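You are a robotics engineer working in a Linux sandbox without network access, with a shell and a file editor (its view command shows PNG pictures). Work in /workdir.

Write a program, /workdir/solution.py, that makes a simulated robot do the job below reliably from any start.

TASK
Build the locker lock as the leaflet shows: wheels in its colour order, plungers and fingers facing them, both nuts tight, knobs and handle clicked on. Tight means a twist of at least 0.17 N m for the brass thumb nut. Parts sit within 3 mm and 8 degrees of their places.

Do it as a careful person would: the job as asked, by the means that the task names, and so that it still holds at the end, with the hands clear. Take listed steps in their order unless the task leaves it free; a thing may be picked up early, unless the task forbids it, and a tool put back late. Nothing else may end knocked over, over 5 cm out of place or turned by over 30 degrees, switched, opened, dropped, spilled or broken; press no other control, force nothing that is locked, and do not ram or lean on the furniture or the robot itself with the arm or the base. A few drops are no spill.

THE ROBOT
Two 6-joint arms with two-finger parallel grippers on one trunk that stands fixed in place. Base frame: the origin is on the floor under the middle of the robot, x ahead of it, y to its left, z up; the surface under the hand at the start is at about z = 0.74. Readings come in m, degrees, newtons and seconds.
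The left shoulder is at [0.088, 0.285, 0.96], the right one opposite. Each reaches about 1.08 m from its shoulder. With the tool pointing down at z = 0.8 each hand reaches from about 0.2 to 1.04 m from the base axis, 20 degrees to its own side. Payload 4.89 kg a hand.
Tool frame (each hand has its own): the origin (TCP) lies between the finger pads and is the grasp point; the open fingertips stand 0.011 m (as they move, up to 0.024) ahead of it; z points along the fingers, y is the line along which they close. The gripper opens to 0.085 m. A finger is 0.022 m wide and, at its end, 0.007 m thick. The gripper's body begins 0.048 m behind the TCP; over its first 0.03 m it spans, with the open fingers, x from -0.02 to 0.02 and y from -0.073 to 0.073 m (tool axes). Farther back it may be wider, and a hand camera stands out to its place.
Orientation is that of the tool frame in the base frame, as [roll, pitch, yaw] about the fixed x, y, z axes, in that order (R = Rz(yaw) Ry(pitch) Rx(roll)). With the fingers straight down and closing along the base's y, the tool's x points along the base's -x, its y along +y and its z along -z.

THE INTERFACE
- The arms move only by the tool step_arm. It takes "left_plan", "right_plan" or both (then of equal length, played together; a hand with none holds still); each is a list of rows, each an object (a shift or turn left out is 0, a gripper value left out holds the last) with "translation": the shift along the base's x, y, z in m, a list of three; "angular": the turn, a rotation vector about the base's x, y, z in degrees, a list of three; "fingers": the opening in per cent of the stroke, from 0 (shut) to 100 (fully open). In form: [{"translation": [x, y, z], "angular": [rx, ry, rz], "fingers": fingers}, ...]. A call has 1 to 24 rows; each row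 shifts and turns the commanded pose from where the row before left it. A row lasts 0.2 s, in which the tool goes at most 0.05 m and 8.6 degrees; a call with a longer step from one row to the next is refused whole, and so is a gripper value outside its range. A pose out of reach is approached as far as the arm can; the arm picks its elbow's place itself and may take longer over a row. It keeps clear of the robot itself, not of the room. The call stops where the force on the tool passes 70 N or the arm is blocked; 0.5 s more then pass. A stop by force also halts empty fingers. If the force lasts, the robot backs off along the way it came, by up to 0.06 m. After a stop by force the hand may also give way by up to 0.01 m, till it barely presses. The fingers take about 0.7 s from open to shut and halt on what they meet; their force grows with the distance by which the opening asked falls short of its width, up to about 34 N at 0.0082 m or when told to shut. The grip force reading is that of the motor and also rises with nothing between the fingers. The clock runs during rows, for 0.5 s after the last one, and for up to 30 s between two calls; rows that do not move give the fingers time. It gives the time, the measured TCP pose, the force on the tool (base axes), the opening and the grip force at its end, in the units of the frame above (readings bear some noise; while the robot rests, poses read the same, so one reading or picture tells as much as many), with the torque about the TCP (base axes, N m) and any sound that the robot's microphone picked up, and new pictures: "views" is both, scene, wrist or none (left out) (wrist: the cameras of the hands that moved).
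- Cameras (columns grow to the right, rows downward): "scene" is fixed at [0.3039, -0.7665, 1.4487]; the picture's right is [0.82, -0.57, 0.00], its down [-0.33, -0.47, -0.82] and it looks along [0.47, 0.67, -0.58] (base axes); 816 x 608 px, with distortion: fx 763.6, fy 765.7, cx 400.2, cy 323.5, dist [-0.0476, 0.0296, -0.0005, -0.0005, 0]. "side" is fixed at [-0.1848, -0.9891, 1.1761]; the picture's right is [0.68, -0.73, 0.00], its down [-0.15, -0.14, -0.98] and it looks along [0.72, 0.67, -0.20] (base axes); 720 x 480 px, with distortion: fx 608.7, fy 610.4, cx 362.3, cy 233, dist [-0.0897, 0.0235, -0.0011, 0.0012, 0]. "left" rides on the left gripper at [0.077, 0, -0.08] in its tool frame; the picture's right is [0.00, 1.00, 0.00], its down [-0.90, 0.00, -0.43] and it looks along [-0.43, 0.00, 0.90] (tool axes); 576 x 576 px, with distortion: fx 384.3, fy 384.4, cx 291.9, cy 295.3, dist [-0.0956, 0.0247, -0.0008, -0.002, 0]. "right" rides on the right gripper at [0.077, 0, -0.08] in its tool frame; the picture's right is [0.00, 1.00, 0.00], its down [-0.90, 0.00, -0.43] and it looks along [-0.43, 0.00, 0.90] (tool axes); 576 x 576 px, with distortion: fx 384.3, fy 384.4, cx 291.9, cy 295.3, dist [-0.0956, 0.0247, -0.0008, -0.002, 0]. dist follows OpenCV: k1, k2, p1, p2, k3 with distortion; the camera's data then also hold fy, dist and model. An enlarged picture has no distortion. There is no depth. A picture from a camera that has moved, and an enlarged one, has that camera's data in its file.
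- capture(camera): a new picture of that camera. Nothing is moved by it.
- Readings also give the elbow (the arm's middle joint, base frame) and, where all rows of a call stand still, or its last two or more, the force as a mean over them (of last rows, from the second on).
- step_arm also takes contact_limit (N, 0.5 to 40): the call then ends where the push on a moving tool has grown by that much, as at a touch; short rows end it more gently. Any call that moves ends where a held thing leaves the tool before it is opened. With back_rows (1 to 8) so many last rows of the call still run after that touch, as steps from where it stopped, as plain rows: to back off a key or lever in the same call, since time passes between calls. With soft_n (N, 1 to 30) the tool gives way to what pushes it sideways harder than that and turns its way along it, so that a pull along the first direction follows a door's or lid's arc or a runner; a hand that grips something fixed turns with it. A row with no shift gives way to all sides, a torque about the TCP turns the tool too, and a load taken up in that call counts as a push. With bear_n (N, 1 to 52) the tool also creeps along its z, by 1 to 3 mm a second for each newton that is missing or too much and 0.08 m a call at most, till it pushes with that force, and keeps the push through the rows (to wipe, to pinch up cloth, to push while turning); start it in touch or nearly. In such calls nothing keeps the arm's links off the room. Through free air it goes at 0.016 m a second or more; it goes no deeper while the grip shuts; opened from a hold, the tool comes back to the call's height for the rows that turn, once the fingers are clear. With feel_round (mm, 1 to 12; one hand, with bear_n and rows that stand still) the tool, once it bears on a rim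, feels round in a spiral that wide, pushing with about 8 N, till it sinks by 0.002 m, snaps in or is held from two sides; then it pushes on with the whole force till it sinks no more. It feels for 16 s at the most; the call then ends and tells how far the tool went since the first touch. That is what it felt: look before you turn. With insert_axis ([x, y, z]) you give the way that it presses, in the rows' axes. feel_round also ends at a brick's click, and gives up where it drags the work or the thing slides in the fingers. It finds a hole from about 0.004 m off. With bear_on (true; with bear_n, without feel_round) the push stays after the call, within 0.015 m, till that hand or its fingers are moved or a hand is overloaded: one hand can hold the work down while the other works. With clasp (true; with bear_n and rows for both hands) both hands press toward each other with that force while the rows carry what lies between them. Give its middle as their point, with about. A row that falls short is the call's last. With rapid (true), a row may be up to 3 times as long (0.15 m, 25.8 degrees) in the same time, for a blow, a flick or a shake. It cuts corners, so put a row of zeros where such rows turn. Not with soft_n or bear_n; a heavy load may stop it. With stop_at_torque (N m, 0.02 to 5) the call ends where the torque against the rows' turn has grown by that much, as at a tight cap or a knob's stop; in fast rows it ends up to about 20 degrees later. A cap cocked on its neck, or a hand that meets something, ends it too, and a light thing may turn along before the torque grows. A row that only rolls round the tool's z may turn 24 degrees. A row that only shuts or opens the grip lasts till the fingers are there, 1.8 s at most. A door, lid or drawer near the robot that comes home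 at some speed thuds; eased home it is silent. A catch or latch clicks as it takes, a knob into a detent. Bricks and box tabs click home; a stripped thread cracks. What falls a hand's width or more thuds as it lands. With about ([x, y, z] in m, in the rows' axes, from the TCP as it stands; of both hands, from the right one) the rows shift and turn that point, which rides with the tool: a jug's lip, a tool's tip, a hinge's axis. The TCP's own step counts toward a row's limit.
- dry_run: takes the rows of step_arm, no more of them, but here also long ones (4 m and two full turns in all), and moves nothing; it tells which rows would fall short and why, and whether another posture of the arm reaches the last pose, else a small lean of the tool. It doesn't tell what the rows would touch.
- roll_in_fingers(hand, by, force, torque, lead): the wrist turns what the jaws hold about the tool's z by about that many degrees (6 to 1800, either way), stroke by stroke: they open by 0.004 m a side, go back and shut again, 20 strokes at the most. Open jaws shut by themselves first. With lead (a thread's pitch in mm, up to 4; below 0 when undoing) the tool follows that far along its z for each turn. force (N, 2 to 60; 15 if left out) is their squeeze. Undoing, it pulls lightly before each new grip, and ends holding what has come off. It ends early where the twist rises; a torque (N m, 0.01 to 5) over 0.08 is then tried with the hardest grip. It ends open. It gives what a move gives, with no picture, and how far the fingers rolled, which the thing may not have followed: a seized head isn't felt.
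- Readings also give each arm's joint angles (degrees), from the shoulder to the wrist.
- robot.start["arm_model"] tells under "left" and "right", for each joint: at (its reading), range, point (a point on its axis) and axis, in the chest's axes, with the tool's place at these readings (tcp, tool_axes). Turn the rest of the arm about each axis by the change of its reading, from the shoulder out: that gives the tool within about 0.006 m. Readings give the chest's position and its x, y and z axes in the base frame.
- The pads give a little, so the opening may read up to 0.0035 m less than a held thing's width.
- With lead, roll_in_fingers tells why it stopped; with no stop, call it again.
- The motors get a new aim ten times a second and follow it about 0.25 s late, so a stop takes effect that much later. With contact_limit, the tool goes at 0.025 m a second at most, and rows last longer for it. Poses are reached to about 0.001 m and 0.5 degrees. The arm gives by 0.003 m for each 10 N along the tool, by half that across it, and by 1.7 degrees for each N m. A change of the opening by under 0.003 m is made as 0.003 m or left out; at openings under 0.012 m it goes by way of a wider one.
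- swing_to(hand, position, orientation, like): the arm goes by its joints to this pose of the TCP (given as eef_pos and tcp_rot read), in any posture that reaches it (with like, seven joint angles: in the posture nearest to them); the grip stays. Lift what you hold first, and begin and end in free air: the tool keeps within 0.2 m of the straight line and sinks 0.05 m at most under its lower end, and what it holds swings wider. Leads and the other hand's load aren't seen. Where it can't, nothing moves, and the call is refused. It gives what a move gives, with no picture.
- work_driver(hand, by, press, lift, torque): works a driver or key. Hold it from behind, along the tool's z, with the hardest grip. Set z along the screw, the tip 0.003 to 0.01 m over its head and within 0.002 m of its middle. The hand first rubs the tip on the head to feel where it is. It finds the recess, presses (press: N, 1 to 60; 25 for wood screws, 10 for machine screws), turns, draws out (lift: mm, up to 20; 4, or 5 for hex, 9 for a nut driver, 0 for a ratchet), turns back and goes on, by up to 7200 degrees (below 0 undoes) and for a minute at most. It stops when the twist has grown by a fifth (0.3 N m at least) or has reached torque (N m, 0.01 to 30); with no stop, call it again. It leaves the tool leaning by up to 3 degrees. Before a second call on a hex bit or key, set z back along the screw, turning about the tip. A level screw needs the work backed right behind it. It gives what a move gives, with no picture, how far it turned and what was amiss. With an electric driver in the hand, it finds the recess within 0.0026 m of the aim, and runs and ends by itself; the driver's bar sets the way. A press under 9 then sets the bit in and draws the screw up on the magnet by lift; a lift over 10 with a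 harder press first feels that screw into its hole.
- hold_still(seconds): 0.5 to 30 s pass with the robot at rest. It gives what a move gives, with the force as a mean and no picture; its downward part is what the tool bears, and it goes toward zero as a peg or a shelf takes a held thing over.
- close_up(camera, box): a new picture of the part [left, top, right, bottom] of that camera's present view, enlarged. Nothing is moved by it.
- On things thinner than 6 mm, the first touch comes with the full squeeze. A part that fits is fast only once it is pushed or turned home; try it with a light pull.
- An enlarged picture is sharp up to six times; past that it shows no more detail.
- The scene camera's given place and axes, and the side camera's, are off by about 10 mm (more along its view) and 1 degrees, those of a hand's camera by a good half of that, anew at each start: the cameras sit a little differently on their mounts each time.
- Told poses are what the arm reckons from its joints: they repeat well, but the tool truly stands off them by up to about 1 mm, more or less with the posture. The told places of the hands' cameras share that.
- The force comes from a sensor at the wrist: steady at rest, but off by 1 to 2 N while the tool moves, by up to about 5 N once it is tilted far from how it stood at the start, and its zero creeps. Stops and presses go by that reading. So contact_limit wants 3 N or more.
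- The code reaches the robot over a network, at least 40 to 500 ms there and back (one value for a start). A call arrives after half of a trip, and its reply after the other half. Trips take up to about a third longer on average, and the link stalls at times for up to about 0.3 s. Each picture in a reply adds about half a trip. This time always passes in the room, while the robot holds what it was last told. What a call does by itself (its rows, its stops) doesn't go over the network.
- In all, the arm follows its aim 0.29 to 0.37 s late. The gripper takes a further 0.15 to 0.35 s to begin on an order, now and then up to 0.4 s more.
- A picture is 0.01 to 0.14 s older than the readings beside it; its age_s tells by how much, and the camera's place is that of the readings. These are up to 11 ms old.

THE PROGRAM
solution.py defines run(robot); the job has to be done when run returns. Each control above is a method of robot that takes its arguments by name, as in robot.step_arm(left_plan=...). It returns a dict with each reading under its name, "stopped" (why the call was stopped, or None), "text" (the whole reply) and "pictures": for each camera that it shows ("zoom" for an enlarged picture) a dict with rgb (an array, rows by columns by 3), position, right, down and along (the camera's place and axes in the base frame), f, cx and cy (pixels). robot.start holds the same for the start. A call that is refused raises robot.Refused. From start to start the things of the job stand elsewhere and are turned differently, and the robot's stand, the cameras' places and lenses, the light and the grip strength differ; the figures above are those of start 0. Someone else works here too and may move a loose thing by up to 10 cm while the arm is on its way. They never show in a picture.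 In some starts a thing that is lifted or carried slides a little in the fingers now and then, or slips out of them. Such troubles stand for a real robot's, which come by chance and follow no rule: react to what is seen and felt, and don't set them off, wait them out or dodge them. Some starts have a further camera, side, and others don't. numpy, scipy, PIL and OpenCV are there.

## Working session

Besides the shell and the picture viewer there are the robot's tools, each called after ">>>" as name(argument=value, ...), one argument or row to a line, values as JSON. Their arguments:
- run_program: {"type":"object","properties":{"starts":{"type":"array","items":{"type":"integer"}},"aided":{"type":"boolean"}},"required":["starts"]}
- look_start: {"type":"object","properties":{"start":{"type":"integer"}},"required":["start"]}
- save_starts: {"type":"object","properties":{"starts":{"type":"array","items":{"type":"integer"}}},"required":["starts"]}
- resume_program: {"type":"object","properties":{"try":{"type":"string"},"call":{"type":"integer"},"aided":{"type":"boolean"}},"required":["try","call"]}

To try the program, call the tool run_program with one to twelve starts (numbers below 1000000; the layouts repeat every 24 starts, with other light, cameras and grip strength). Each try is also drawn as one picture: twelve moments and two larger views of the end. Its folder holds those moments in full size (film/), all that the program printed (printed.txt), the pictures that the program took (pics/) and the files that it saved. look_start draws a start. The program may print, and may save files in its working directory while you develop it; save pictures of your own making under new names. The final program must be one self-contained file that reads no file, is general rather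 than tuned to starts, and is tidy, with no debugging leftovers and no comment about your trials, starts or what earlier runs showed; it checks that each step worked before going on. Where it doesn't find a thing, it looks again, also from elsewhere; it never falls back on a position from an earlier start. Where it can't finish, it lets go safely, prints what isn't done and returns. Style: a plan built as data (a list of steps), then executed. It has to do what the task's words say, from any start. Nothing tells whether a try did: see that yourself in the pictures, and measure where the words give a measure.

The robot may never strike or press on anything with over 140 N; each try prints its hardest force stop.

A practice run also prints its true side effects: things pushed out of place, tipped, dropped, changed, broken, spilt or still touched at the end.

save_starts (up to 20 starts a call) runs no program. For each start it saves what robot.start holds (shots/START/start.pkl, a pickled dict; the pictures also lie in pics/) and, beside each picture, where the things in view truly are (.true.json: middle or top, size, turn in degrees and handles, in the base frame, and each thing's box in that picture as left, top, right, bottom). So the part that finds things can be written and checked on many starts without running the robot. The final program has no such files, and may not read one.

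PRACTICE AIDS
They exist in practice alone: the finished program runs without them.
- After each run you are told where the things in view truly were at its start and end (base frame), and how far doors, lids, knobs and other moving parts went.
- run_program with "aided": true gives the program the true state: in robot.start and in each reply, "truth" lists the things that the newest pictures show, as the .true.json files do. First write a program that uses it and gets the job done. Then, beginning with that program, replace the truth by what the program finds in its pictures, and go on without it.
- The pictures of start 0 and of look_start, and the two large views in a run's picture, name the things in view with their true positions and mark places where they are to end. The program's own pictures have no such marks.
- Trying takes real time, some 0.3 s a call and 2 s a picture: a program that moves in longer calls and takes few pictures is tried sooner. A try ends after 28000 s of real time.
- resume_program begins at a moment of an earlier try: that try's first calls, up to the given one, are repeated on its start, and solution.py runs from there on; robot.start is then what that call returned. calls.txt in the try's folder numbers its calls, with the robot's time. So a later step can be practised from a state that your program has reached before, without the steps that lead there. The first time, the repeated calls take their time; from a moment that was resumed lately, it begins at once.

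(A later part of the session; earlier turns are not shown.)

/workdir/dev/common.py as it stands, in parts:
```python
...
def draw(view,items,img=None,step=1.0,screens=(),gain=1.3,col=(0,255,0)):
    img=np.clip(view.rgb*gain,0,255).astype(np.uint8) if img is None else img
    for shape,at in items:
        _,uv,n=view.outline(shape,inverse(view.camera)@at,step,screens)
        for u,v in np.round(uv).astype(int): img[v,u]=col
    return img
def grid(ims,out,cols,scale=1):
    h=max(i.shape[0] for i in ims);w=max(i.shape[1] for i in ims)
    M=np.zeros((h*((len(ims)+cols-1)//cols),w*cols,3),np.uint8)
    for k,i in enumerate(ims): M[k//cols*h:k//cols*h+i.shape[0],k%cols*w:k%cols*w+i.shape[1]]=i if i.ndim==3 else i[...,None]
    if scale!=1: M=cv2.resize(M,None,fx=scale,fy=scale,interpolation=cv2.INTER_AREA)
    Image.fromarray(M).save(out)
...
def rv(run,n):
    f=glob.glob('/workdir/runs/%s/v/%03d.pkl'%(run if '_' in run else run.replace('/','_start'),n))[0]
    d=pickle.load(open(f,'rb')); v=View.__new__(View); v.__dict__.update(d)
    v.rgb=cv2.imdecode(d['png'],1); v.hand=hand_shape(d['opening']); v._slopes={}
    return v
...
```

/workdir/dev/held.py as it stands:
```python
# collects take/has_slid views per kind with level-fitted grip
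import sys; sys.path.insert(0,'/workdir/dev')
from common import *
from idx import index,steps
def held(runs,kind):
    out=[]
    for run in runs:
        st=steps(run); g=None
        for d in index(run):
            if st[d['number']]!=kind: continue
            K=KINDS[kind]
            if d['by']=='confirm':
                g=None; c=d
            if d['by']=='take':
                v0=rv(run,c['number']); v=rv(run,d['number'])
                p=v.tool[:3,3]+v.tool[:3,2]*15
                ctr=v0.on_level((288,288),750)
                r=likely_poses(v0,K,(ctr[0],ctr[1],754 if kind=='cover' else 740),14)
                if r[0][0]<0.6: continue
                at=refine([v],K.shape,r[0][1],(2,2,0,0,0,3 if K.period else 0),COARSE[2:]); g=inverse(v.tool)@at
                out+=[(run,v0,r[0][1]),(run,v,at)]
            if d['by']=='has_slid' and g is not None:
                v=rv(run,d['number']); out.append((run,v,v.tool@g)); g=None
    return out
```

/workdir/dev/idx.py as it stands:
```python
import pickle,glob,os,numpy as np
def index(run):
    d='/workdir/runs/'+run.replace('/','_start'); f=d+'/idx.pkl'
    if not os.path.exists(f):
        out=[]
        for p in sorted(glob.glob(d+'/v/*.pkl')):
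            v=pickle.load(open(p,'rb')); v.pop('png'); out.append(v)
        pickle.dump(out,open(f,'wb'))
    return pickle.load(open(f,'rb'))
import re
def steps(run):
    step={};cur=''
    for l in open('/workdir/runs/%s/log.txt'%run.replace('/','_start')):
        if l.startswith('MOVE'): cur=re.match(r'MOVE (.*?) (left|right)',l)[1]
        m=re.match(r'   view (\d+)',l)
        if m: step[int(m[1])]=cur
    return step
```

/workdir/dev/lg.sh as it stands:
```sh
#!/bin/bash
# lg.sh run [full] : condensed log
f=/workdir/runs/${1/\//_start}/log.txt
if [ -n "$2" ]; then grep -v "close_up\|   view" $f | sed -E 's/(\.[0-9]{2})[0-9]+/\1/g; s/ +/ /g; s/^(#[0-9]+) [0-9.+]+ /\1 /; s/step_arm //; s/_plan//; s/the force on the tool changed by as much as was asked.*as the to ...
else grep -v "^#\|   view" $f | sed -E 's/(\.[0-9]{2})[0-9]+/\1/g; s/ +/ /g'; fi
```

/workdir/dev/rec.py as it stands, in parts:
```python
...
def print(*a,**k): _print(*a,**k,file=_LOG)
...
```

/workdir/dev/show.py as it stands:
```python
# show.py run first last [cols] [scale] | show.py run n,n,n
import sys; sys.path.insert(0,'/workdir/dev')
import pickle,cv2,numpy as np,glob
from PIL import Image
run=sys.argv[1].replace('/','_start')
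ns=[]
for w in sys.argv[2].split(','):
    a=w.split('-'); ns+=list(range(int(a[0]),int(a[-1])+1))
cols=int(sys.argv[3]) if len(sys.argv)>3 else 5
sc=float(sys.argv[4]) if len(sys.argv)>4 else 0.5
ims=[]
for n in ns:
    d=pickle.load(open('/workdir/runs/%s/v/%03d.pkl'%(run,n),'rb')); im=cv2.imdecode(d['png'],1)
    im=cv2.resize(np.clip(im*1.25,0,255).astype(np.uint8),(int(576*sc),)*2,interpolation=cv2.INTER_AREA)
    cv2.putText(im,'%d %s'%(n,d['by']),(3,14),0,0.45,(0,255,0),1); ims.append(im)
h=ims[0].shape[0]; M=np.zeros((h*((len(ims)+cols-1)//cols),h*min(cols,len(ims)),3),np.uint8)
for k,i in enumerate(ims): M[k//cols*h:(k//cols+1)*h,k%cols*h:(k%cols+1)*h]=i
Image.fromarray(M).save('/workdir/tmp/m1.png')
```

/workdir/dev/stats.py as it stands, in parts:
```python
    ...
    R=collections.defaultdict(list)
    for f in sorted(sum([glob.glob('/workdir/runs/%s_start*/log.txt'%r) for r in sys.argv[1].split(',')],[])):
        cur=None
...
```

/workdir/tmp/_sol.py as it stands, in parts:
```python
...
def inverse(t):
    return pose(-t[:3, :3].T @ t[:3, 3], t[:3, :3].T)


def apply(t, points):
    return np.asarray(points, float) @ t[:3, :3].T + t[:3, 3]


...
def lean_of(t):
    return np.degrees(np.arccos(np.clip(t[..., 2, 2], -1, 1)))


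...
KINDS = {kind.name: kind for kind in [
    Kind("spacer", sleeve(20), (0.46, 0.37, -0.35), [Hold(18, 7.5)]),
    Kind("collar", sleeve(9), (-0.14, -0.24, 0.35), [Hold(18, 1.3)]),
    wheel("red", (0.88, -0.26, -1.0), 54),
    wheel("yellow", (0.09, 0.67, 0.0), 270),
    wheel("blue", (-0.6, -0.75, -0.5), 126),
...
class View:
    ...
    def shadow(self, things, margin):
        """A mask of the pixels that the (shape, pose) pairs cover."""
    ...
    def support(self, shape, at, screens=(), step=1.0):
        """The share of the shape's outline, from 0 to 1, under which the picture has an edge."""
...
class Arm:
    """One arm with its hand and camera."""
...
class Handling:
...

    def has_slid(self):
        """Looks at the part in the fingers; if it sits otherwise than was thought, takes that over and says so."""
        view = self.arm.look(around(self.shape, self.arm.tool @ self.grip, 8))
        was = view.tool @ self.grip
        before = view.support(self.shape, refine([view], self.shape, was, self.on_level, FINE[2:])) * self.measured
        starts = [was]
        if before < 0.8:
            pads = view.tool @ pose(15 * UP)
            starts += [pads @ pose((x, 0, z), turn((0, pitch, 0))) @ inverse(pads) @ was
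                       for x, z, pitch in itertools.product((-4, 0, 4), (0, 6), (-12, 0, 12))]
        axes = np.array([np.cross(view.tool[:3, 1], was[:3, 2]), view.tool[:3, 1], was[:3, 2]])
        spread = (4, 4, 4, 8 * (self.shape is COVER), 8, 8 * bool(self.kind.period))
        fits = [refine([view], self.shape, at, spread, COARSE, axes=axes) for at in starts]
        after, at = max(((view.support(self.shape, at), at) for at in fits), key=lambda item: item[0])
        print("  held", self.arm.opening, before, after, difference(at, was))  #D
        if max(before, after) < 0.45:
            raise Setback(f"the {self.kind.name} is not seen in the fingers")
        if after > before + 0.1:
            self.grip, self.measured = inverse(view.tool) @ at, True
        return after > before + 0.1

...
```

View /workdir/tmp/m1.png

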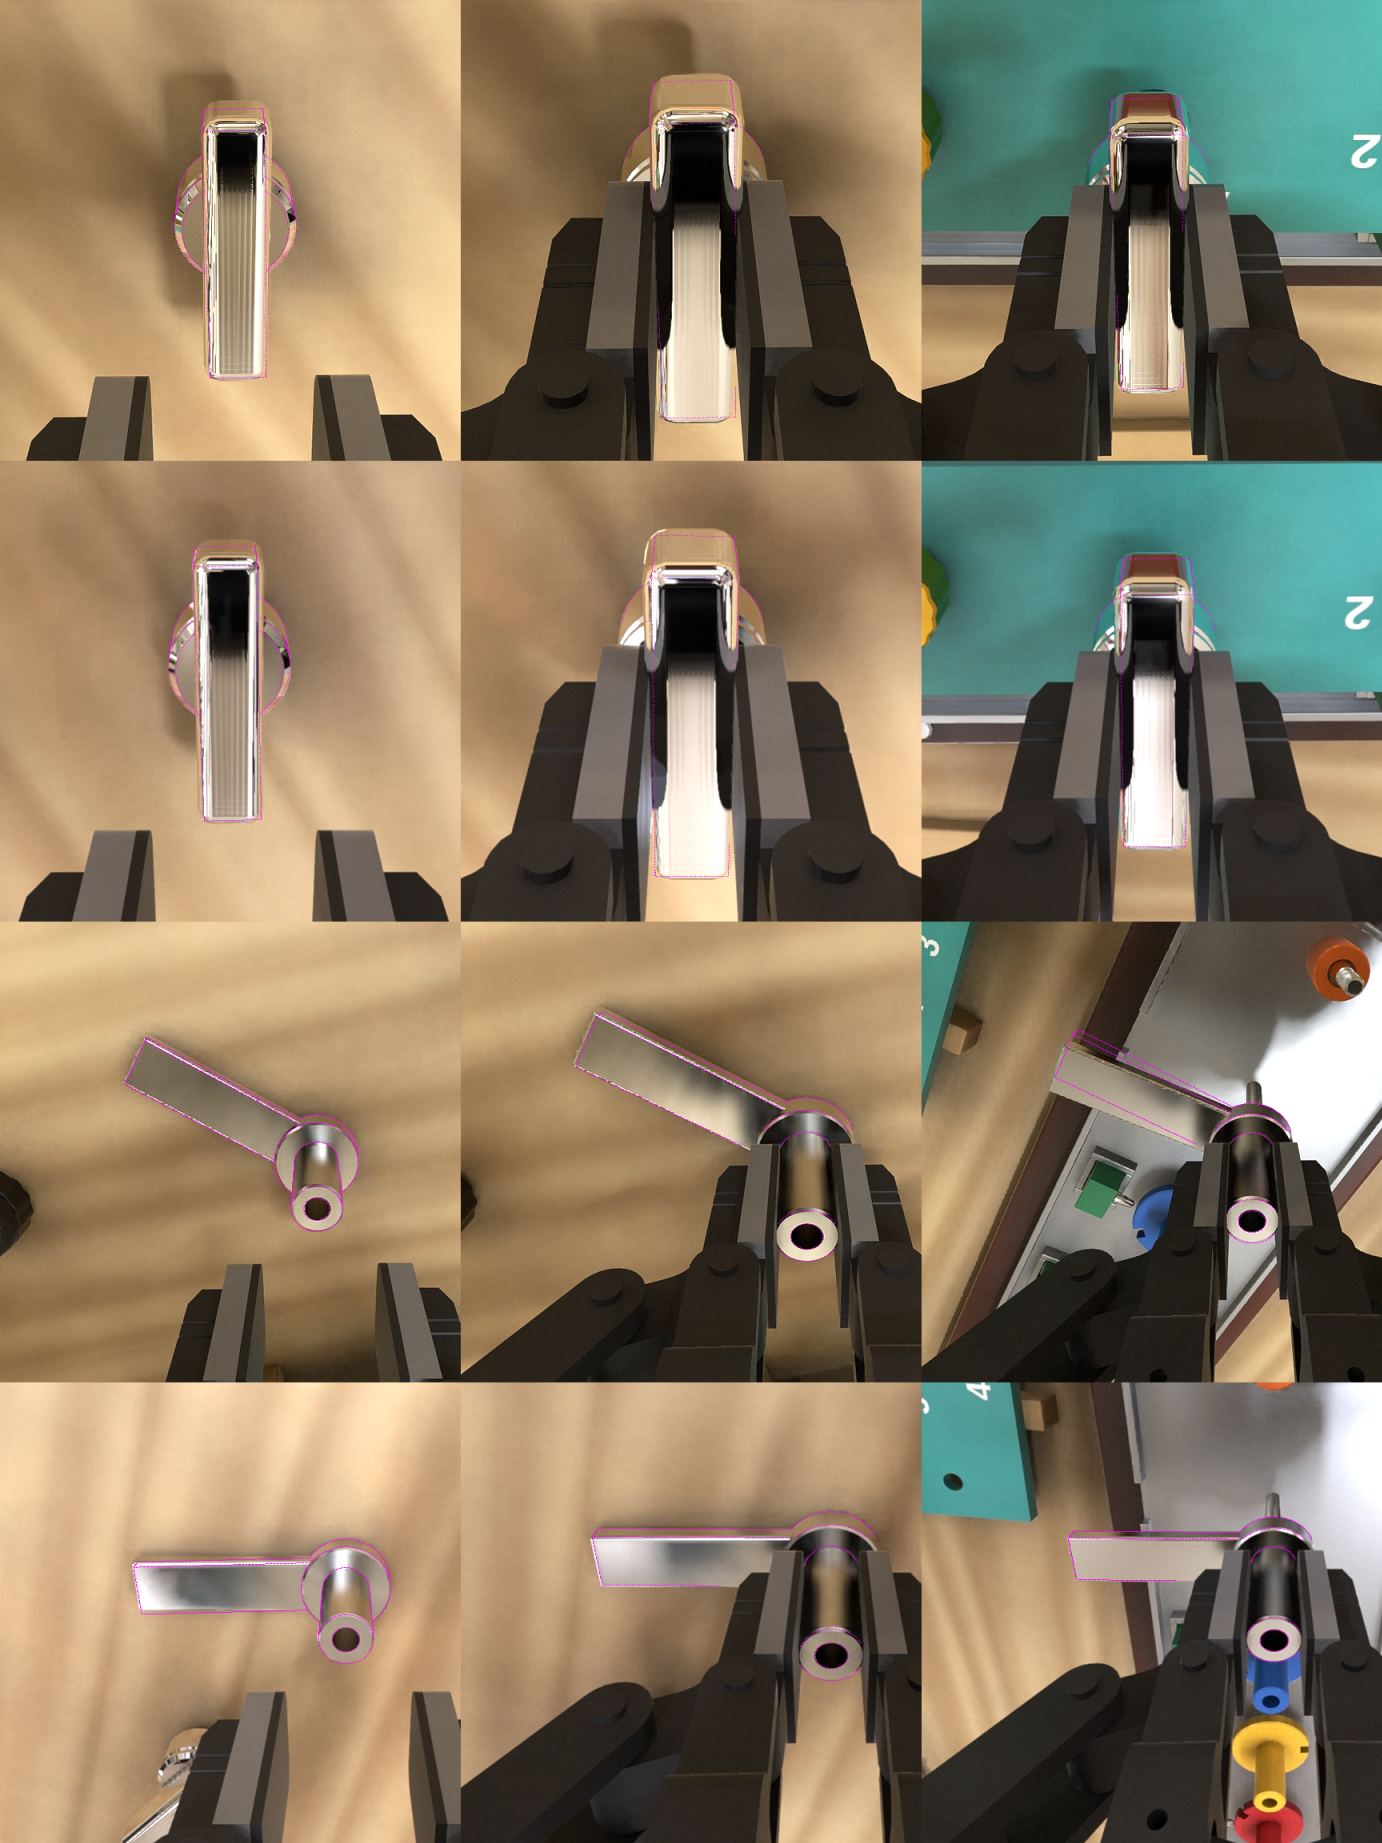

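```bash
cd /workdir && export OMP_NUM_THREADS=1 && cat > dev/slides.py <<'E'
import sys; sys.path.insert(0,'/workdir/dev')
from common import *
from idx import index,steps
n=0
for dd in sorted(glob.glob('/workdir/runs/%s_start*'%sys.argv[1])):
    run=dd.split('/')[-1].replace('_start','/'); st=steps(run); g=None
    for d in index(run):
        k=st[d['number']]
        if d['by']=='confirm': g=None
        if d['by'] in('take','has_slid'):
            ts=[t for t in d['truth'] if k.split()[-1] in t['name']]
            if not ts: continue
            t=min(ts,key=lambda t:np.linalg.norm(1000*np.array(t['centre'])-d['tool'][:3,3]))
            p=apply(inverse(d['tool']),1000*np.array(t['centre']))
            if np.linalg.norm(p)>70: continue
            if d['by']=='take': g=p
            elif g is not None:
                n+=1
                if np.linalg.norm(p-g)>(1.6 if k!='cam' else 3.5) or t['tilt']>2: print(run,k,d['number'],p-g,t['tilt'])
                g=p
print(n)
E
python3 dev/slides.py 015; for s in 0 1 2 4 5 6 7 9 10 11; do dev/lg.sh 015/$s | awk -v s=$s '/^MOVE/{k=$2} $1=="held" && $4>$3+0.07 && k!="cam" {print s,k,$0}'; done
```

```text
015/0 yellow wheel 79 [-1.34  1.92 -0.14] 0
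015/0 blue wheel 84 [ 2.08 -1.27  0.67] 0
015/1 red wheel 69 [-1.7   1.48 -0.56] 0
015/1 yellow wheel 74 [ 0.88  2.15 -0.36] 0
015/1 blue wheel 79 [ 1.6  -0.5   0.34] 0
015/1 click spring 84 [2.03 0.57 0.59] 0
015/1 click spring 96 [1.31 1.67 1.37] 0
015/1 click spring 102 [1.53 2.17 0.15] 0
015/1 cam 111 [-2.7  -3.2   0.57] 1
015/1 cam 125 [-3.88 -0.54  0.02] 2
015/1 fence 145 [-1.38 -0.42  5.47] 7
015/10 click spring 107 [ 3.26 -1.52  0.22] 0
015/10 click spring 112 [-0.78 -1.37 -0.47] 1
015/10 click spring 113 [-0.02  0.01 -0.31] 20
015/10 cam 125 [ 0.6  -3.33 -1.02] 2
015/10 cam 149 [-0.95  0.19 -0.13] 3
015/10 cam 151 [ 0.56 -0.8  -0.74] 6
015/10 cover 170 [-0.18  0.03  0.17] 4
015/11 collar 70 [-1.68  0.93  0.55] 0
015/11 knob 156 [ 1.09  2.57 -0.27] 0
015/11 knob 159 [ 0.57 -1.93  0.03] 0
015/2 collar 64 [-1.42 -0.36  1.14] 0
015/4 collar 63 [-1.16 -1.07  0.92] 0
015/4 red wheel 68 [-2.08  0.06 -0.56] 0
015/4 blue wheel 78 [-3.08  1.09 -0.49] 0
015/4 click spring 83 [-2.7  -1.84  0.27] 0
015/4 click spring 94 [-2.14 -1.7   0.43] 0
015/4 cam 99 [3.98 0.4  0.94] 1
015/4 knob 151 [ 0.77 -2.37  0.21] 0
015/5 collar 59 [1.57 0.06 0.71] 0
015/5 collar 64 [-2.93 -0.04  0.84] 10
015/5 click spring 89 [-1.49 -1.08  0.05] 1
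015/5 click spring 95 [-0.01 -1.75  0.61] 0
015/6 click spring 97 [1.56 1.15 0.33] 0
015/6 knob 161 [-1.08  1.1  -0.53] 0
015/7 fence 134 [0.37 0.66 3.26] 4
015/9 click spring 93 [1.59 0.54 0.31] 0
015/9 click spring 112 [-0.86  0.23 -0.04] 13
015/9 cam 147 [-0.57  0.07 -0.3 ] 3
251
0 click  held 15.9 0.82 0.92 [ 1.63 0.06 -2.05 0. 0.04 0.03]
0 click  held 15.9 0.81 0.90 [ 1.62 0.21 -1.96 -0. -0.29 0.78]
0 click  held 15.9 0.81 0.93 [-1.48 0.4 -4.59 0.03 -1.72 0.57]
1 click  held 16.0 0.70 0.88 [ 0.34 0.49 -0.52 -0.06 -0.57 0.59]
1 click  held 16.0 0.74 0.84 [ 1.03 0.12 -2.69 0.09 -0.41 -0.93]
1 fence  held 16.0 0.70 0.91 [ 0.08 -1.5 -5.92 -7.39 0.02 -0.04]
2 click  held 16.1 0.79 0.92 [ 0.71 0.75 -0.96 0.01 -0.23 2.61]
2 handle  held 12.0 0.79 0.87 [ 0.21 0.01 0.09 0.02 -1.94 1.03]
4 click  held 16.0 0.75 0.88 [ 1.22 0.71 -1.46 0.02 -0.44 1.79]
4 fence  held 16.5 0.0 0.93 [-0.06 -1.3 -1.99 -3.98 0.01 -0.42]
5 click  held 16.0 0.78 0.90 [ 1.12 0.44 -1.27 -0.15 -0.25 1.52]
6 click  held 16.0 0.83 0.94 [ 1.98 0.18 -2.84 -0.01 0.52 0.97]
6 click  held 16.0 0.78 0.93 [-1.44 0.07 -5.38 -0.12 -1.67 -1.12]
6 fence  held 16.40 0.0 0.86 [ 0.36 -1.52 -5.49 -4.05 0.04 0.7 ]
7 red  held 14.1 0.78 0.86 [ 0.8 -1.4 -2.95 2.76 2.78 0.01]
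7 blue  held 13.29 0.66 0.74 [ 0.06 0.08 0.37 0.09 -0.15 0. ]
7 click  held 15.9 0.66 0.81 [-0.88 -0.05 -7.24 -0.01 -1.64 -0.87]
7 fence  held 15.9 0.65 0.91 [ 0.07 0.74 -3.7 4.8 -0.02 0.01]
9 spacer  held 16.8 0.34 0.86 [ 0.9 -0.14 0.37 -0.18 -0.69 0. ]
9 click  held 16.1 0.73 0.85 [ 1.19 0.66 -1.33 -0.18 -0.44 1.81]
9 click  held 20.0 0.72 0.87 [ 3.51 2.63 -3.1 7.69 -10.06 -0.27]
9 click  held 16.1 0.79 0.87 [ 1.64 0.35 -1.58 -0.13 -0.35 1.25]
9 fence  held 16.1 0.0 0.91 [ 0.13 -0.44 -2.74 -0.16 -0. -0.08]
10 click  held 15.9 0.87 0.97 [ 2.36 0.31 -2.83 0. -0.11 0.98]
10 click  held 15.9 0.89 0.97 [ 2.13 0.11 -2.65 0. 0.14 0.31]
10 click  held 15.9 0.73 0.90 [-11.2 0.79 -10.36 0.59 20.26 -0.92]
10 fence  held 15.9 0.0 0.95 [ 0.1 -11.98 -3.39 -0.37 -0.01 0.07]
10 cover  held 56.2 0.86 0.96 [ 0.2 -0.09 0.67 -0.04 -4.7 0.22]
11 click  held 16.0 0.64 0.79 [ 0.52 -0.09 -3.5 -0.01 -1.83 -0. ]
```

```bash
cd /workdir && export OMP_NUM_THREADS=1 && cat > tmp/t1.py <<'E'
import sys; sys.path.insert(0,'dev')
from held import *
ims=[]
for kind,runs in(('click spring',['015/0','015/7']),('collar',['015/5'])):
    H=held(runs,kind)
    H=[h for h in H if h[1].by!='confirm']
    H=H[:10] if kind!='collar' else H[-2:]
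    for run,v,at in H:
        print(run,v.number,v.support(KINDS[kind].shape,at))
        ims.append(draw(v,[(KINDS[kind].shape,at)],step=0.15,col=(255,0,255),gain=1.8))
grid(ims,'tmp/m1.png',4,0.65)
E
python3 tmp/t1.py; dev/lg.sh 015/5 | awk '/^MOVE/{p=($2=="collar"); n+=p} p&&n==3'
```

```text
015/0 92 0.9687428451303783
015/0 93 0.9622053021329463
015/0 97 0.9483785591408118
015/0 98 0.9692923760262914
015/0 102 0.8430150150120839
015/0 103 0.8037843783726994
015/7 96 0.9920559003682752
015/7 97 0.9722740173431821
015/7 101 0.9255882996516946
015/7 102 0.9058106755812739
015/5 63 0.7995639566959781
015/5 64 0.31316735067530815
MOVE collar left 2.74 seat 24.0 28.0
 confirm collar 0.81 [-1. -0.41 0. 0. 0. 0. ] False
 taken 17.9 0.79 [-0.21 0.02 0. 0. 0. 0. ] False
 held 17.9 0.67 0.74 [-0.43 -1.03 -1.9 3.02 -1.74 0.01]
 base [0.02 0.42] 0.85
 aimed [-0.08 -0.08 32.51 -0.04 -0.09 -0.06]
 lowered [-0.07 0.63 2.22 0.18 0.1 -0.04] [-1. 0.7 0.4]
 lowered [-0.04 0.61 2.12 0.13 0.02 0.02] [-1.2 1.3 5.3]
 lowered [-0.04 0.61 2.12 0.13 0.02 0.02] [-1.1 1.1 5.3]
 felt [-0.65 0.37 0.55 -0.01 -0.84 0.55]
 lowered [-0.02 0.01 0.41 0.05 0.07 0.12] [ 0.6 -0.3 3.1]
 left [-0.29 -0.32 0. 0. 0. 0. ] 0.78
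 mark False
```

View /workdir/tmp/m1.png

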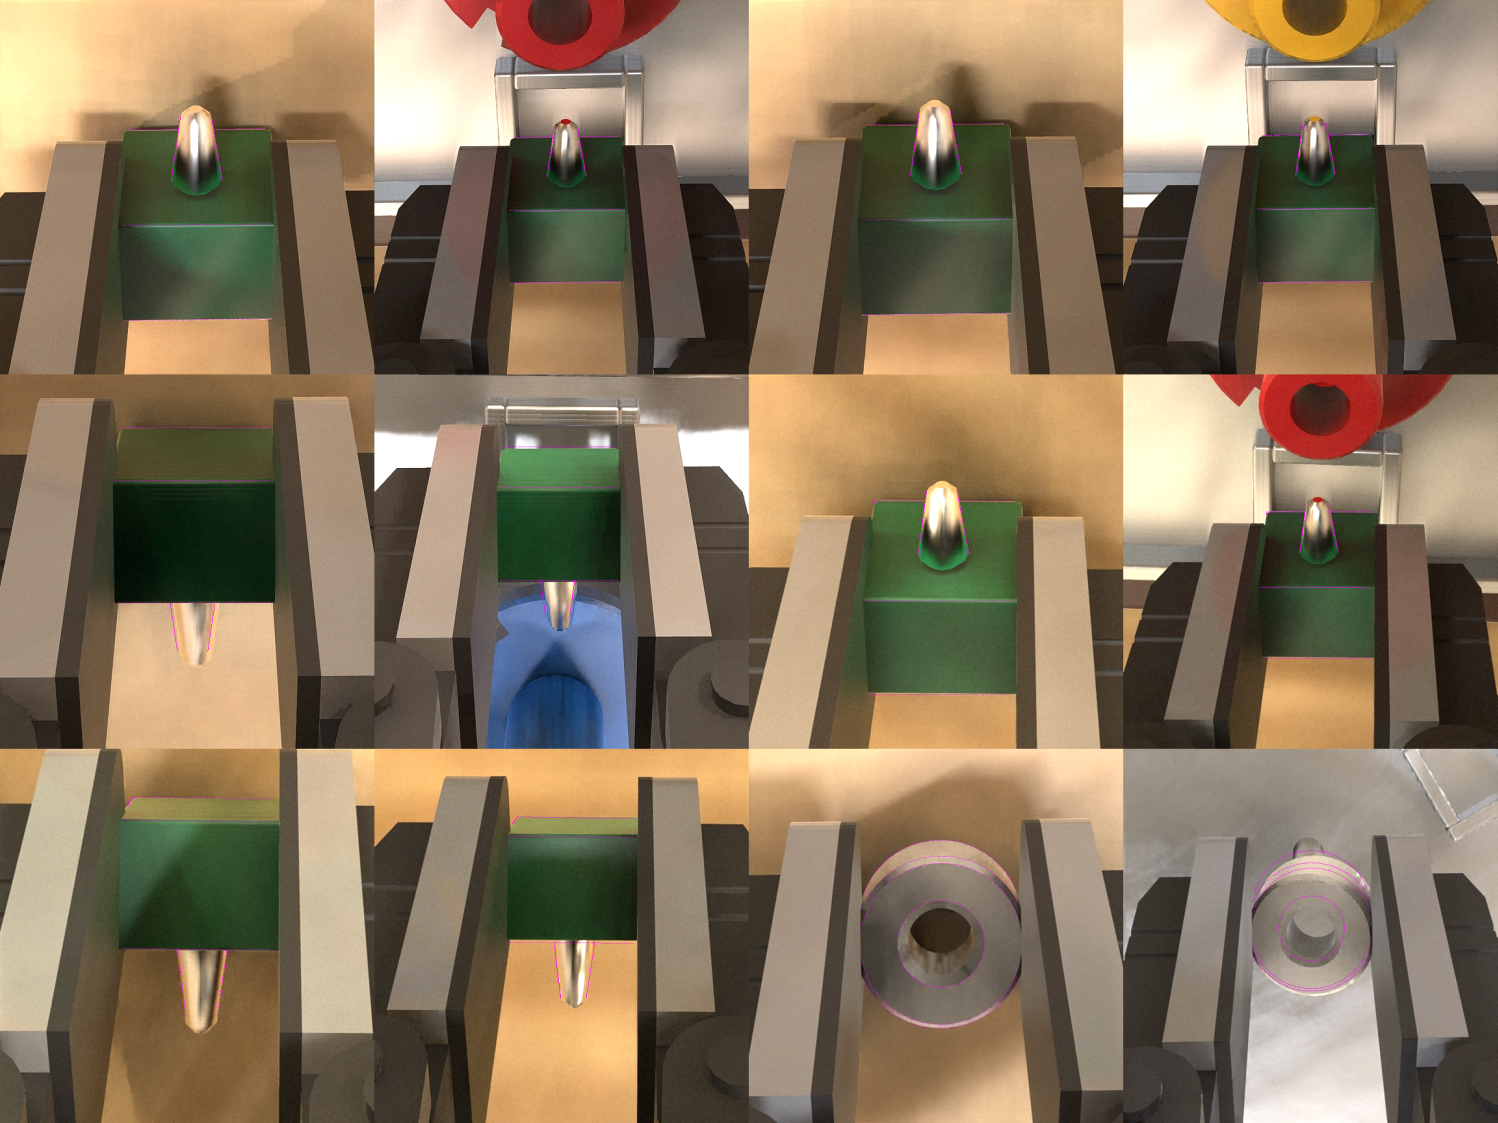

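```bash
cd /workdir && cat > dev/sb.sh <<'E'
#!/bin/bash
# sb.sh run pattern [f] [nth]: the move that ended in a setback
/workdir/dev/lg.sh $1 $3 | awk -v pat="$2" -v nth=${4:-1} '/^MOVE/{buf=""} {buf=buf substr($0,1,230) "\n"} /^SETBACK|^Stopped/ && $0~pat {if(++n==nth){printf "%s",buf; exit}}'
E
chmod +x dev/sb.sh; dev/sb.sh 015/4 "fence is not" | grep -v " try"; dev/sb.sh 015/7 "fence did not" f | head -8;  dev/sb.sh 015/2 "collar is not" | grep -v " try"; dev/sb.sh 015/9 "spring is not" | grep -v " try"; dev/sb.sh 015/10 "cam is not" | grep -v " try"; dev/sb.sh 015/1 "shut to" f| grep -v " try" | head -7;  dev/sb.sh 015/10 "shut to" | grep -v " try"
```

```text
MOVE fence left 11.31 None 10.00 26.0
 confirm fence 0.83 [-0.92 -0.71 0. 0. 0. 0.05] False
 held 16.5 0.0 0.93 [-0.06 -1.3 -1.99 -3.98 0.01 -0.42]
 held 16.5 0.94 0.94 [-0.06 -0.06 0.67 -0.34 -0. -0.02]
 aimed [-1.71 0.26 21.84 0.01 0.21 0.04]
 lowered [-1.3 0.1 1.21 -0.49 -0.09 -0.08] [-0.5 1.3 3.9]
 left [-0.15 1.23 0. 0. 0. 0.24] 0.29
 examine fence [739.79 72.59 750. ] (array([737.92, 72.99, 740.1 ]), np.float64(1.91))
SETBACK the fence is not where it was left
MOVE fence left 1.44 seat 0.0 26.0
#335 {right: 17} t=758.4 [368.9 -310.5 999.0] [-180.0 0.0 179.9] F[-0.5 -0.2 0.4] M[0.03 -0.01 -0.01] w19.2/0.0 
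#336 {left: 17} t=763.0 [862.2 193.8 836.0] [179.9 -0.3 -170.6] F[0.1 -0.3 0.0] M[0.06 0.03 0.0] w25.5/0.1 
 confirm fence 0.93 [-0.86 -0.2 0. 0. 0. -0.03] False
#338 {left: 16 contact_limit: 6} t=768.3 [861.9 193.3 770.6] [179.9 -0.2 -170.7] F[0.2 -0.7 -0.4] M[0.12 0.03 0.01] w25.5/0.0 
#339 {left: 1} t=769.9 [861.7 193.3 770.7] [-179.9 0.1 -170.6] F[0.7 -0.1 0.1] M[0.1 -0.2 0.01] w15.9/34.8 
 taken 15.9 0.92 [-0.09 0.1 0. 0. 0. -0.03] False
#341 {left: 3 contact_limit: 15} t=772.3 [861.9 193.5 785.9] [-179.9 0.0 -170.6] F[-0.1 0.0 -0.4] M[0.03 0.01 0.0] w0.0/28.0 stopped in row 3 (left hand): the held thing left the tool; the commanded pose is now the measured one
MOVE collar left 8.52 None 41.99 28.0
 confirm collar 0.93 [-0.8 -0.44 0. 0. 0. 0. ] False
 taken 18.0 0.72 [ 0.26 -0.3 0. 0. 0. 0. ] False
 held 18.0 0.83 0.84 [-0.04 -0.03 -0.32 1.1 0.01 -0. ]
 aimed [-0.26 -1.28 22.18 0.01 0.12 0.24]
 lowered [-0.06 -1.19 0.71 0.21 0.12 0.24] [0.2 0.1 4.5]
 left [ 0.27 -2.06 0. 0. 0. 0. ] 0.97
 examine collar [738.94 9.07 750. ] (array([740.24, 8.61, 740.85]), np.float64(1.19))
SETBACK the collar is not where it was left
MOVE click spring left 13.76 None 30.0 30.0
 confirm click spring 0.89 [-1.01 -0.7 0. 0. 0. -0.82] False
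 taken 20.0 0.76 [-0. 0.01 0. 0. 0. -0.34] False
 held 20.0 0.72 0.87 [ 3.51 2.63 -3.1 7.69 -10.06 -0.27]
 held 20.0 0.85 0.81 [ 0.12 0.13 2.02 -0.1 0.12 1.34]
 aimed [-0.06 0.38 22.1 0.01 -0.13 -0.12]
 lowered [ 0.14 0.48 -1. 0.01 -0.13 -0.12] [-2.4 -1. 0.7]
 left [-0. -0.31 0. -0. 0. -0.62] 0.15
 examine click spring [734.76 27.34 750. ] (array([737.68, 27. , 739.99]), np.float64(1.28))
SETBACK the click spring is not where it was left
MOVE cam right 1.50 seat 0.0 23.6
 confirm cam 0.79 [-2.26 -0.16 0. 0. 0. 0.04] False
 taken 14.1 0.88 [ 0.08 0.12 0. 0. 0. -0.48] False
 held 14.1 0.88 0.87 [ 0.35 0.63 -1.58 -0.95 0.94 0.98]
 base [-0.36 -0.78] 0.87
 aimed [ 0.55 0.5 31.58 -0.13 -0.11 0.28]
 lowered [ 0.19 0.05 5.08 -0.2 -0.46 0.28] [0.1 0.3 0.3]
 lowered [ 0.14 0.11 4.68 -0.27 -0.67 0.18] [ 0. 0.4 -0.1]
 lowered [-0.02 0.45 4.18 -0.05 -0.74 0.17] [-0.6 0.1 0.5]
 felt [ 0.34 0.29 3.31 -0.45 -2.16 0.76]
 lowered [-0.02 0.35 3.49 -0.05 -0.88 0.27] [-3.3 1.6 7.3]
 held 14.1 0.80 0.86 [ 0.82 1.23 -1.49 0.55 -0.46 5.28]
 base [ 0.09 -0.3 ] 0.86
 aimed [ 0.24 -0.45 31.48 0.08 -0.03 0.18]
 lowered [-0.26 0.15 4.68 0.08 -0.03 0.18] [0. 0.4 0.7]
 lowered [-0.27 0.26 4.18 -0.06 -0.32 0.08] [-0.2 0.2 0.6]
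 lowered [-0.32 0.32 3.88 -0.27 -0.39 0.08] [-0.2 0.8 1. ]
 felt [-0.1 0.48 3.39 -0.47 -1.31 0.37]
 lowered [-0.32 0.51 3.48 -0.13 -0.39 0.18] [0.1 0.9 1. ]
 held 14.1 0.76 0.89 [ 1. 1.39 -1.51 0.74 -0.73 -0.55]
 held 14.1 0.91 0.91 [ 0.01 0.01 0.07 0.06 -0.06 -0.14]
 base [-0.07 -0.05] 0.87
 aimed [-0.11 0.2 31.64 0.11 -0.06 0.13]
 lowered [ 0.68 1.5 2.65 0.12 -0.63 0.13] [-0.2 1.3 0.9]
 lowered [ 0.58 1.5 2.75 0.11 -0.35 0.13] [0.4 1.2 0.7]
 lowered [ 0.58 1.4 2.54 -0.03 -0.35 0.23] [-2. 2.2 5.9]
 felt [ 0.49 1.51 1.94 -0.45 -0.64 0.34]
 lowered [ 0.49 1.5 2.05 -0.03 -0.49 -0.06] [-2.1 4.4 5.6]
 held 13.70 0.89 0.89 [ 0.33 -0.29 0.22 -0.36 -0.41 -3.85]
 aimed [ 0.62 -0.17 21.84 -0.07 0.03 -0.05]
 lowered [ 0.62 0.03 -1.26 -0.07 0.03 -0.05] [0. 0.3 0.2]
 left [-0.23 1.1 0. 0. 0. -0.7 ] 0.47
 examine cam [ 815.61 -371.33 750. ] (array([ 813.41, -346.88, 739.58]), np.float64(1.18))
SETBACK the cam is not where it was left
MOVE click spring left 0.51 seat 0.0 26.0
#215 {left: 23} t=376.2 [765.2 359.8 837.8] [-180.0 0.3 -38.7] F[0.6 -0.4 0.5] M[0.06 0.1 0.01] w26.0/0.1 
 confirm click spring 0.96 [-0.68 -0.02 0. 0. 0. -0.38] False
#217 {left: 17 contact_limit: 6} t=380.8 [764.7 359.3 772.3] [-180.0 0.3 -38.8] F[0.2 -0.2 0.3] M[0.02 0.05 0.02] w26.0/0.0 
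#218 {left: 1} t=382.3 [764.7 359.4 772.3] [-180.0 -0.2 -38.8] F[0.4 -0.1 0.5] M[0.01 0.07 0.02] w0.0/27.5 
#219 {left: 6} t=384.2 [765.4 359.3 812.3] [-180.0 -0.2 -38.8] F[0.6 0.0 -0.6] M[-0.02 0.1 -0.04] w0.0/27.3 
#220 {left: 24} t=389.9 [729.1 363.1 1006.4] [-179.8 8.1 174.8] F[0.6 -0.4 -0.4] M[0.06 0.1 0.0] w85.2/0.0 
MOVE red wheel left 2.02 seat 6.0 24.0
 confirm red wheel 0.88 [ 0.06 -0.84 0. 0. 0. -1. ] True
 examine red wheel [776.73 398.55 750. ] (array([779.41, 396.79, 740.74]), np.float64(0.14))
SETBACK the fingers shut to 0 mm on the red wheel
```

```bash
cd /workdir && export OMP_NUM_THREADS=1 && grep -h "^leaflet" runs/015_start*/log.txt | cut -c1-45 | tr '\n' ';'; python3 dev/show.py 015/3 11-13 3 0.8; cp tmp/m1.png tmp/a.png; python3 dev/show.py 015/8 11-13 3 0.8; python3 -c "
from PIL import Image;import numpy as np
Image.fromarray(np.vstack([np.array(Image.open('tmp/a.png')),np.array(Image.open('tmp/m1.png'))])).save('tmp/m1.png')"
```

```text
leaflet [1058.18   -2.32  744.5 ] 0.955104898;leaflet [1104.34   -0.3   744.5 ] 0.926766048;leaflet [1103.16   -4.19  744.5 ] 0.944282045;leaflet [1078.88   70.74  744.5 ] 0.590425160;leaflet [1098.73  207.01  744.5 ] 0.872905116;leaflet [1093.76   28.95  744.5 ] 0.951469414;leaflet [1079.88  109.29  744.5 ] 0.694466121;leaflet [1073.52  106.44  744.5 ] 0.662193298;leaflet [1080.25  109.08  744.5 ] 0.677968644;leaflet [1063.24   52.32  744.5 ] 0.866582702;leaflet [1087.27   54.29  744.5 ] 0.919454655;leaflet [1082.7   -34.27  744.5 ] 0.959881486;leaflet [1078.     18.22  744.5 ] 0.940487688;leaflet [1083.2    51.59  744.5 ] 0.933994556;leaflet [1083.14   52.01  744.5 ] 0.916830579;leaflet [1082.93   53.85  744.5 ] 0.947093953;leaflet [1086.64   25.66  744.5 ] 0.890879510;
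```

View /workdir/tmp/m1.png

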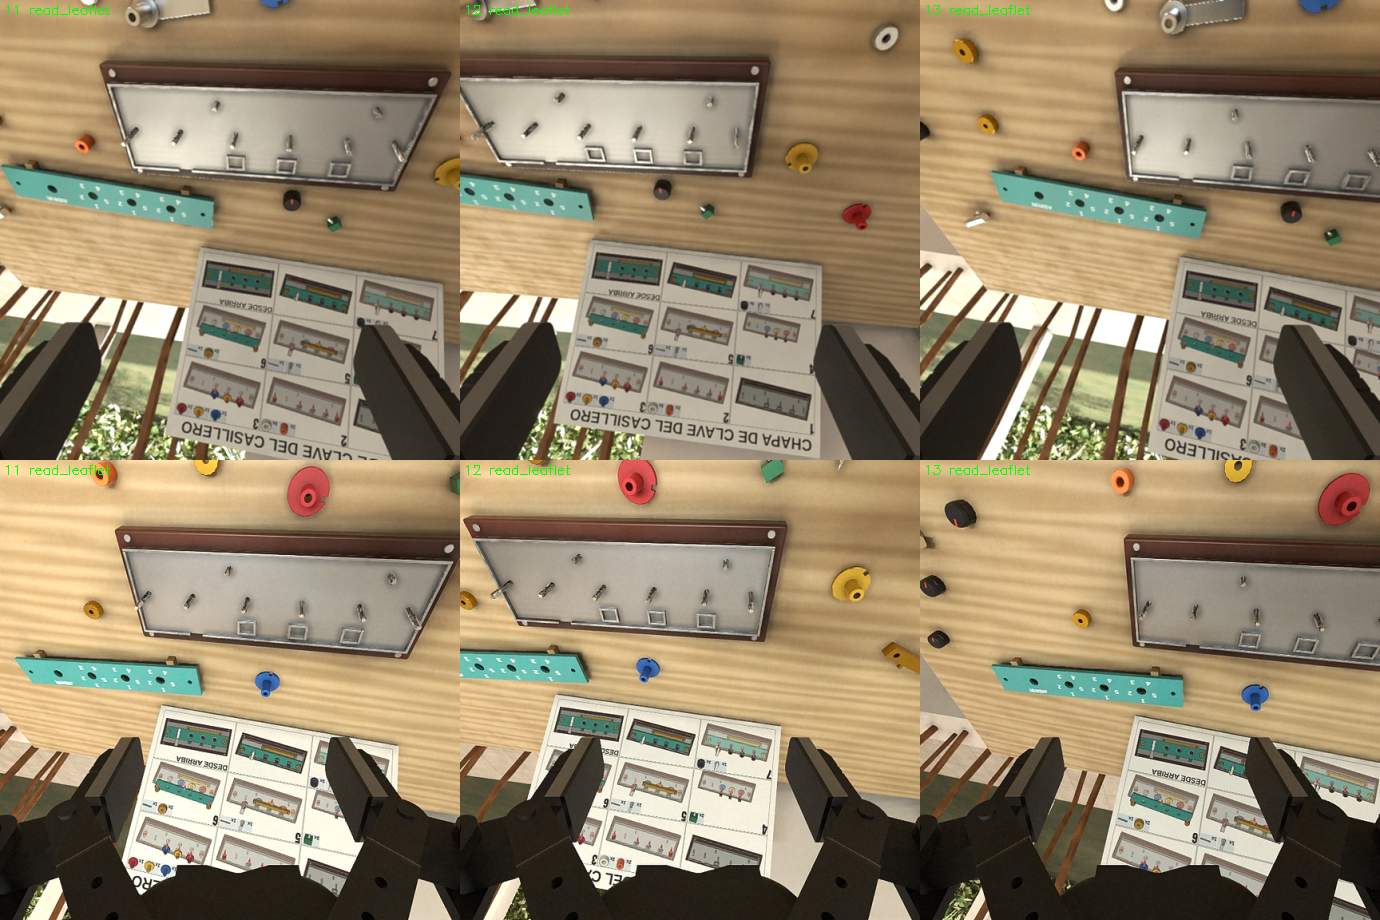

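```bash
cd /workdir && export OMP_NUM_THREADS=1 && for s in 0 1 2 4 5 6 7 9 10 11; do grep -A2 "^\[\[" runs/015_start$s/log.txt | tr '\n' ' '; echo; done; python3 - <<'E'
import sys; sys.path.insert(0,'dev')
from common import *
for s in range(24):
    d=pickle.load(open('shots/%d/start.pkl'%s,'rb'))
    class R: start=d
    a=Arm(R,'left'); print(s,a.mount[:3,3],round(lean_of(a.mount)),round(a.lens['f']),end=' | ')
E
for s in 0 5 9; do dev/lg.sh 015/$s | tail -42 | grep -v " try" | cut -c1-150 | tail -8; echo; done; grep "view" runs/015_start0/log.txt | tail -8 | tr '\n' ' ';  grep "view" runs/015_start5/log.txt | tail -6 | tr '\n' ' '
```

```text
[[ 0.99  0.04]  [ 0.3   0.85]  [-0.28 -0.37]] 
[[ 0.92 -0.01]  [ 0.24  0.82]  [-0.38 -0.4 ]] 
[[ 0.93 -0.02]  [ 0.24  0.84]  [-0.44 -0.43]] 
[[ 0.92 -0.01]  [ 0.25  0.8 ]  [-0.39 -0.42]] 
[[ 1.05  0.  ]  [ 0.28  0.88]  [-0.41 -0.42]] 
[[ 0.95 -0.03]  [ 0.23  0.83]  [-0.39 -0.43]] 
[[ 1.09  0.12]  [ 0.36  1.03]  [-0.32 -0.33]] 
[[ 1.    0.  ]  [ 0.27  0.99]  [-0.46 -0.42]] 
[[ 0.97  0.07]  [ 0.3   0.78]  [-0.22 -0.32]] 
[[ 0.91  0.03]  [ 0.24  0.84]  [-0.36 -0.36]] 
0 [ 77.   -0.3 -80.3] 26 384 | 1 [ 76.6  -0.3 -80.3] 25 384 | 2 [ 76.5    0.27 -80.2 ] 25 384 | 3 [ 77.4   -0.14 -80.1 ] 26 384 | 4 [ 77.4  -0.1 -80.4] 26 384 | 5 [ 76.9   0.3 -80.1] 26 384 | 6 [ 77.    0.3 -80.2] 26 384 | 7 [ 75.8   0.4 -78.4] 25 384 | 8 [ 75.6   -0.43 -77.8 ] 26 384 | 9 [ 76.66  -0.24 -80.33] 26 384 | 10 [ 76.4   0.1 -79.9] 26 384 | 11 [ 77.2  -0.1 -80.2] 25 384 | 12 [ 77.2   0.2 -80.2] 26 384 | 13 [ 76.94  -0.24 -80.37] 26 384 | 14 [ 77.1   0.4 -80.4] 25 384 | 15 [ 76.7   -0.03 -80.  ] 25 384 | 16 [ 76.46   0.2  -80.43] 25 384 | 17 [ 77.3   0.3 -80.1] 25 384 | 18 [ 77.06   0.5  -80.04] 25 384 | 19 [ 76.7   0.1 -80.3] 26 384 | 20 [ 77.2   0.1 -80.3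] 25 384 | 21 [ 77.16   0.13 -80.23] 25 384 | 22 [ 76.5    0.03 -80.4 ] 25 384 | 23 [ 76.6  -0.1 -80.1] 26 384 |  confirm cam 0.76 [-0.98 1.02 0. 0. 0. -0.56] False
 taken 14.1 0.92 [0.09 0.26 0. 0. 0. 0. ] False
 held 14.1 0.94 0.92 [ 0.17 -0.25 -0.93 0.91 0.91 2.05]
 base [ 0.23 -0.07] 0.85
 aimed [-0.29 0.06 32.22 -0.01 -0.08 -0.26]
 examine cam [ 876.47 -167.91 750. ] (array([ 867.86, -153.02, 769.39]), np.float64(77.41))
SETBACK the cam slipped out of the fingers
Stopped because no cam can be gripped. Not done: cam, fence, cover, nut, nut, handle, knob, knob, knob.

 left [-0.26 0.45 0. -0. 0. -0.39] 0.93
 mark False
MOVE cam right 1.51 seat 0.0 23.6
 confirm cam 0.79 [-0.23 0.4 0. 0. 0. 0.78] False
 taken 13.29 0.87 [0.1 0.07 0. 0. 0. 0. ] False
 examine cam [850.36 -89.55 776. ] (array([802.76, -99.24, 755.47]), np.float64(91.40))
SETBACK the right arm was stopped on its way: stopped in row 15 (right hand): the held thing left the tool; the commanded pose is now the measured one
Stopped because no cam can be gripped. Not done: cam, fence, cover, nut, nut, handle, knob, knob, knob.

 taken 16.1 0.91 [-0.15 -0.19 0. 0. 0. 0.14] False
 held 16.1 0.92 0.93 [ 0.02 0.08 0.43 0.35 -0. -0.03]
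 base [0.34 0.56] 0.83
 aimed [ 0.23 0.24 17.91 0.18 0.32 -0.07]
 lowered [ 0.02 0.38 -0.24 0.08 0.22 0.03] [-0.4 0.7 0.8]
 left [ 0.68 -0.44 0. 0. 0. -0.05] 0.91
 mark False
Stopped because no cover can be gripped. Not done: cover, nut, nut, handle, knob, knob, knob.

   view 108 by take    view 109 by has_slid    view 110 by true_arm    view 111 by seek    view 112 by seek    view 113 by examine    view 114 by examine    view 115 by examine    view 103 by take    view 104 by seek    view 105 by seek    view 106 by examine    view 107 by examine    view 108 by examine 
```

```bash
cd /workdir && export OMP_NUM_THREADS=1 && grep -h calibration runs/015_start{3,8,0}/log.txt; python3 - <<'E'
import sys; sys.path.insert(0,'dev')
from common import *
ims=[]
for s in (3,8):
    for n in (6,11):
        v=rv('015/%d'%s,n); print(v.k[0], v.opening, v.rgb.shape); im=v.rgb.copy()
        m=v.shadow([(v.hand,v.tool)],1.5); im[cv2.Canny(m*255,10,20)>0]=(0,255,0); ims.append(im)
for n in (109,113,114,115): ims.append(rv('015/0',n).rgb)
for n in (104,106,107,108): ims.append(rv('015/5',n).rgb)
grid(ims,'tmp/m1.png',4,0.65)
E
dev/sb.sh 015/0 "cam slipped" f | sed -n 9,19p
```

```text
right calibration [-2.24  4.77  3.39  0.61  0.34 -0.15  3.87  0.32 -0.34 -0.03 -0.09  0.09]
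left calibration [ 2.07 -4.34 23.87  0.09 -0.43 -0.34 -0.37 -0.95 -0.01  0.05 -0.13 -0.13]
right calibration [ -1.51  -4.6  -19.12   0.19  -0.17  -0.43 -11.69  -1.33  -0.35  -0.15  -0.25   0.37]
left calibration [ -1.13   2.98 -16.08  -0.34   0.09  -0.16  -0.2    1.09   0.08  -0.15  -0.18  -0.32]
right calibration [ 0.09 -1.73  5.97  0.27 -0.11  0.37  1.04 -0.65 -0.58 -0.03 -0.26 -0.  ]
left calibration [ 2.32 -0.92 -0.46 -0.57  0.03  0.25 -0.48  0.54 -0.46 -0.05 -0.13  0.02]
[351.1   0.  289.8] 85.2 (576, 576, 3)
[351.1   0.  289.8] 85.2 (576, 576, 3)
[351.1   0.  289.8] 85.2 (576, 576, 3)
[351.1   0.  289.8] 85.2 (576, 576, 3)
#276 {right: 3 contact_limit: 15} t=494.7 [847.9 -503.1 792.6] [-179.9 -0.2 -131.0] F[0.1 0.2 -1.0] M[-0.03 0.02 -0.02] w14.1/33.8 
#277 {right: 24} t=501.0 [850.3 -176.7 829.2] [-179.8 -0.2 135.0] F[-0.1 0.3 -0.8] M[-0.02 0.01 0.0] w14.1/33.6 
#278 {right: 9} t=503.6 [849.9 -61.8 840.6] [-179.9 -0.1 135.0] F[-0.2 0.1 -0.5] M[-0.02 -0.01 0.03] w14.1/33.4 
 held 14.1 0.94 0.92 [ 0.17 -0.25 -0.93 0.91 0.91 2.05]
 base [ 0.23 -0.07] 0.85
#281 {right: 4 contact_limit: 7} t=505.8 [850.1 -62.0 832.3] [-179.9 -0.1 135.0] F[-0.3 0.3 0.1] M[-0.01 -0.04 0.02] w0.0/27.8 stopped in row 4 (right hand): the held thing left the tool; the commanded pose is now the measured one
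 aimed [-0.29 0.06 32.22 -0.01 -0.08 -0.26]
#282 {right: 6} t=508.5 [849.9 -62.0 841.3] [-179.9 -0.1 135.0] F[-0.6 0.1 -0.1] M[0.01 -0.06 -0.02] w0.0/27.8 
#283 {right: 6} t=510.4 [849.9 -61.8 881.2] [-179.9 -0.1 135.0] F[0.0 0.0 0.0] M[0.02 0.01 -0.03] w0.0/27.3 
#284 {right: 14} t=514.0 [846.6 -74.6 1005.9] [-179.7 8.0 -156.3] F[-0.6 0.6 -0.9] M[-0.05 -0.09 -0.02] w85.1/0.0 
#286 {right: 14} t=518.0 [855.6 -28.7 998.1] [172.0 1.6 133.6] F[-0.6 0.0 -0.5] M[0.01 -0.1 0.0] w85.1/0.0 
```

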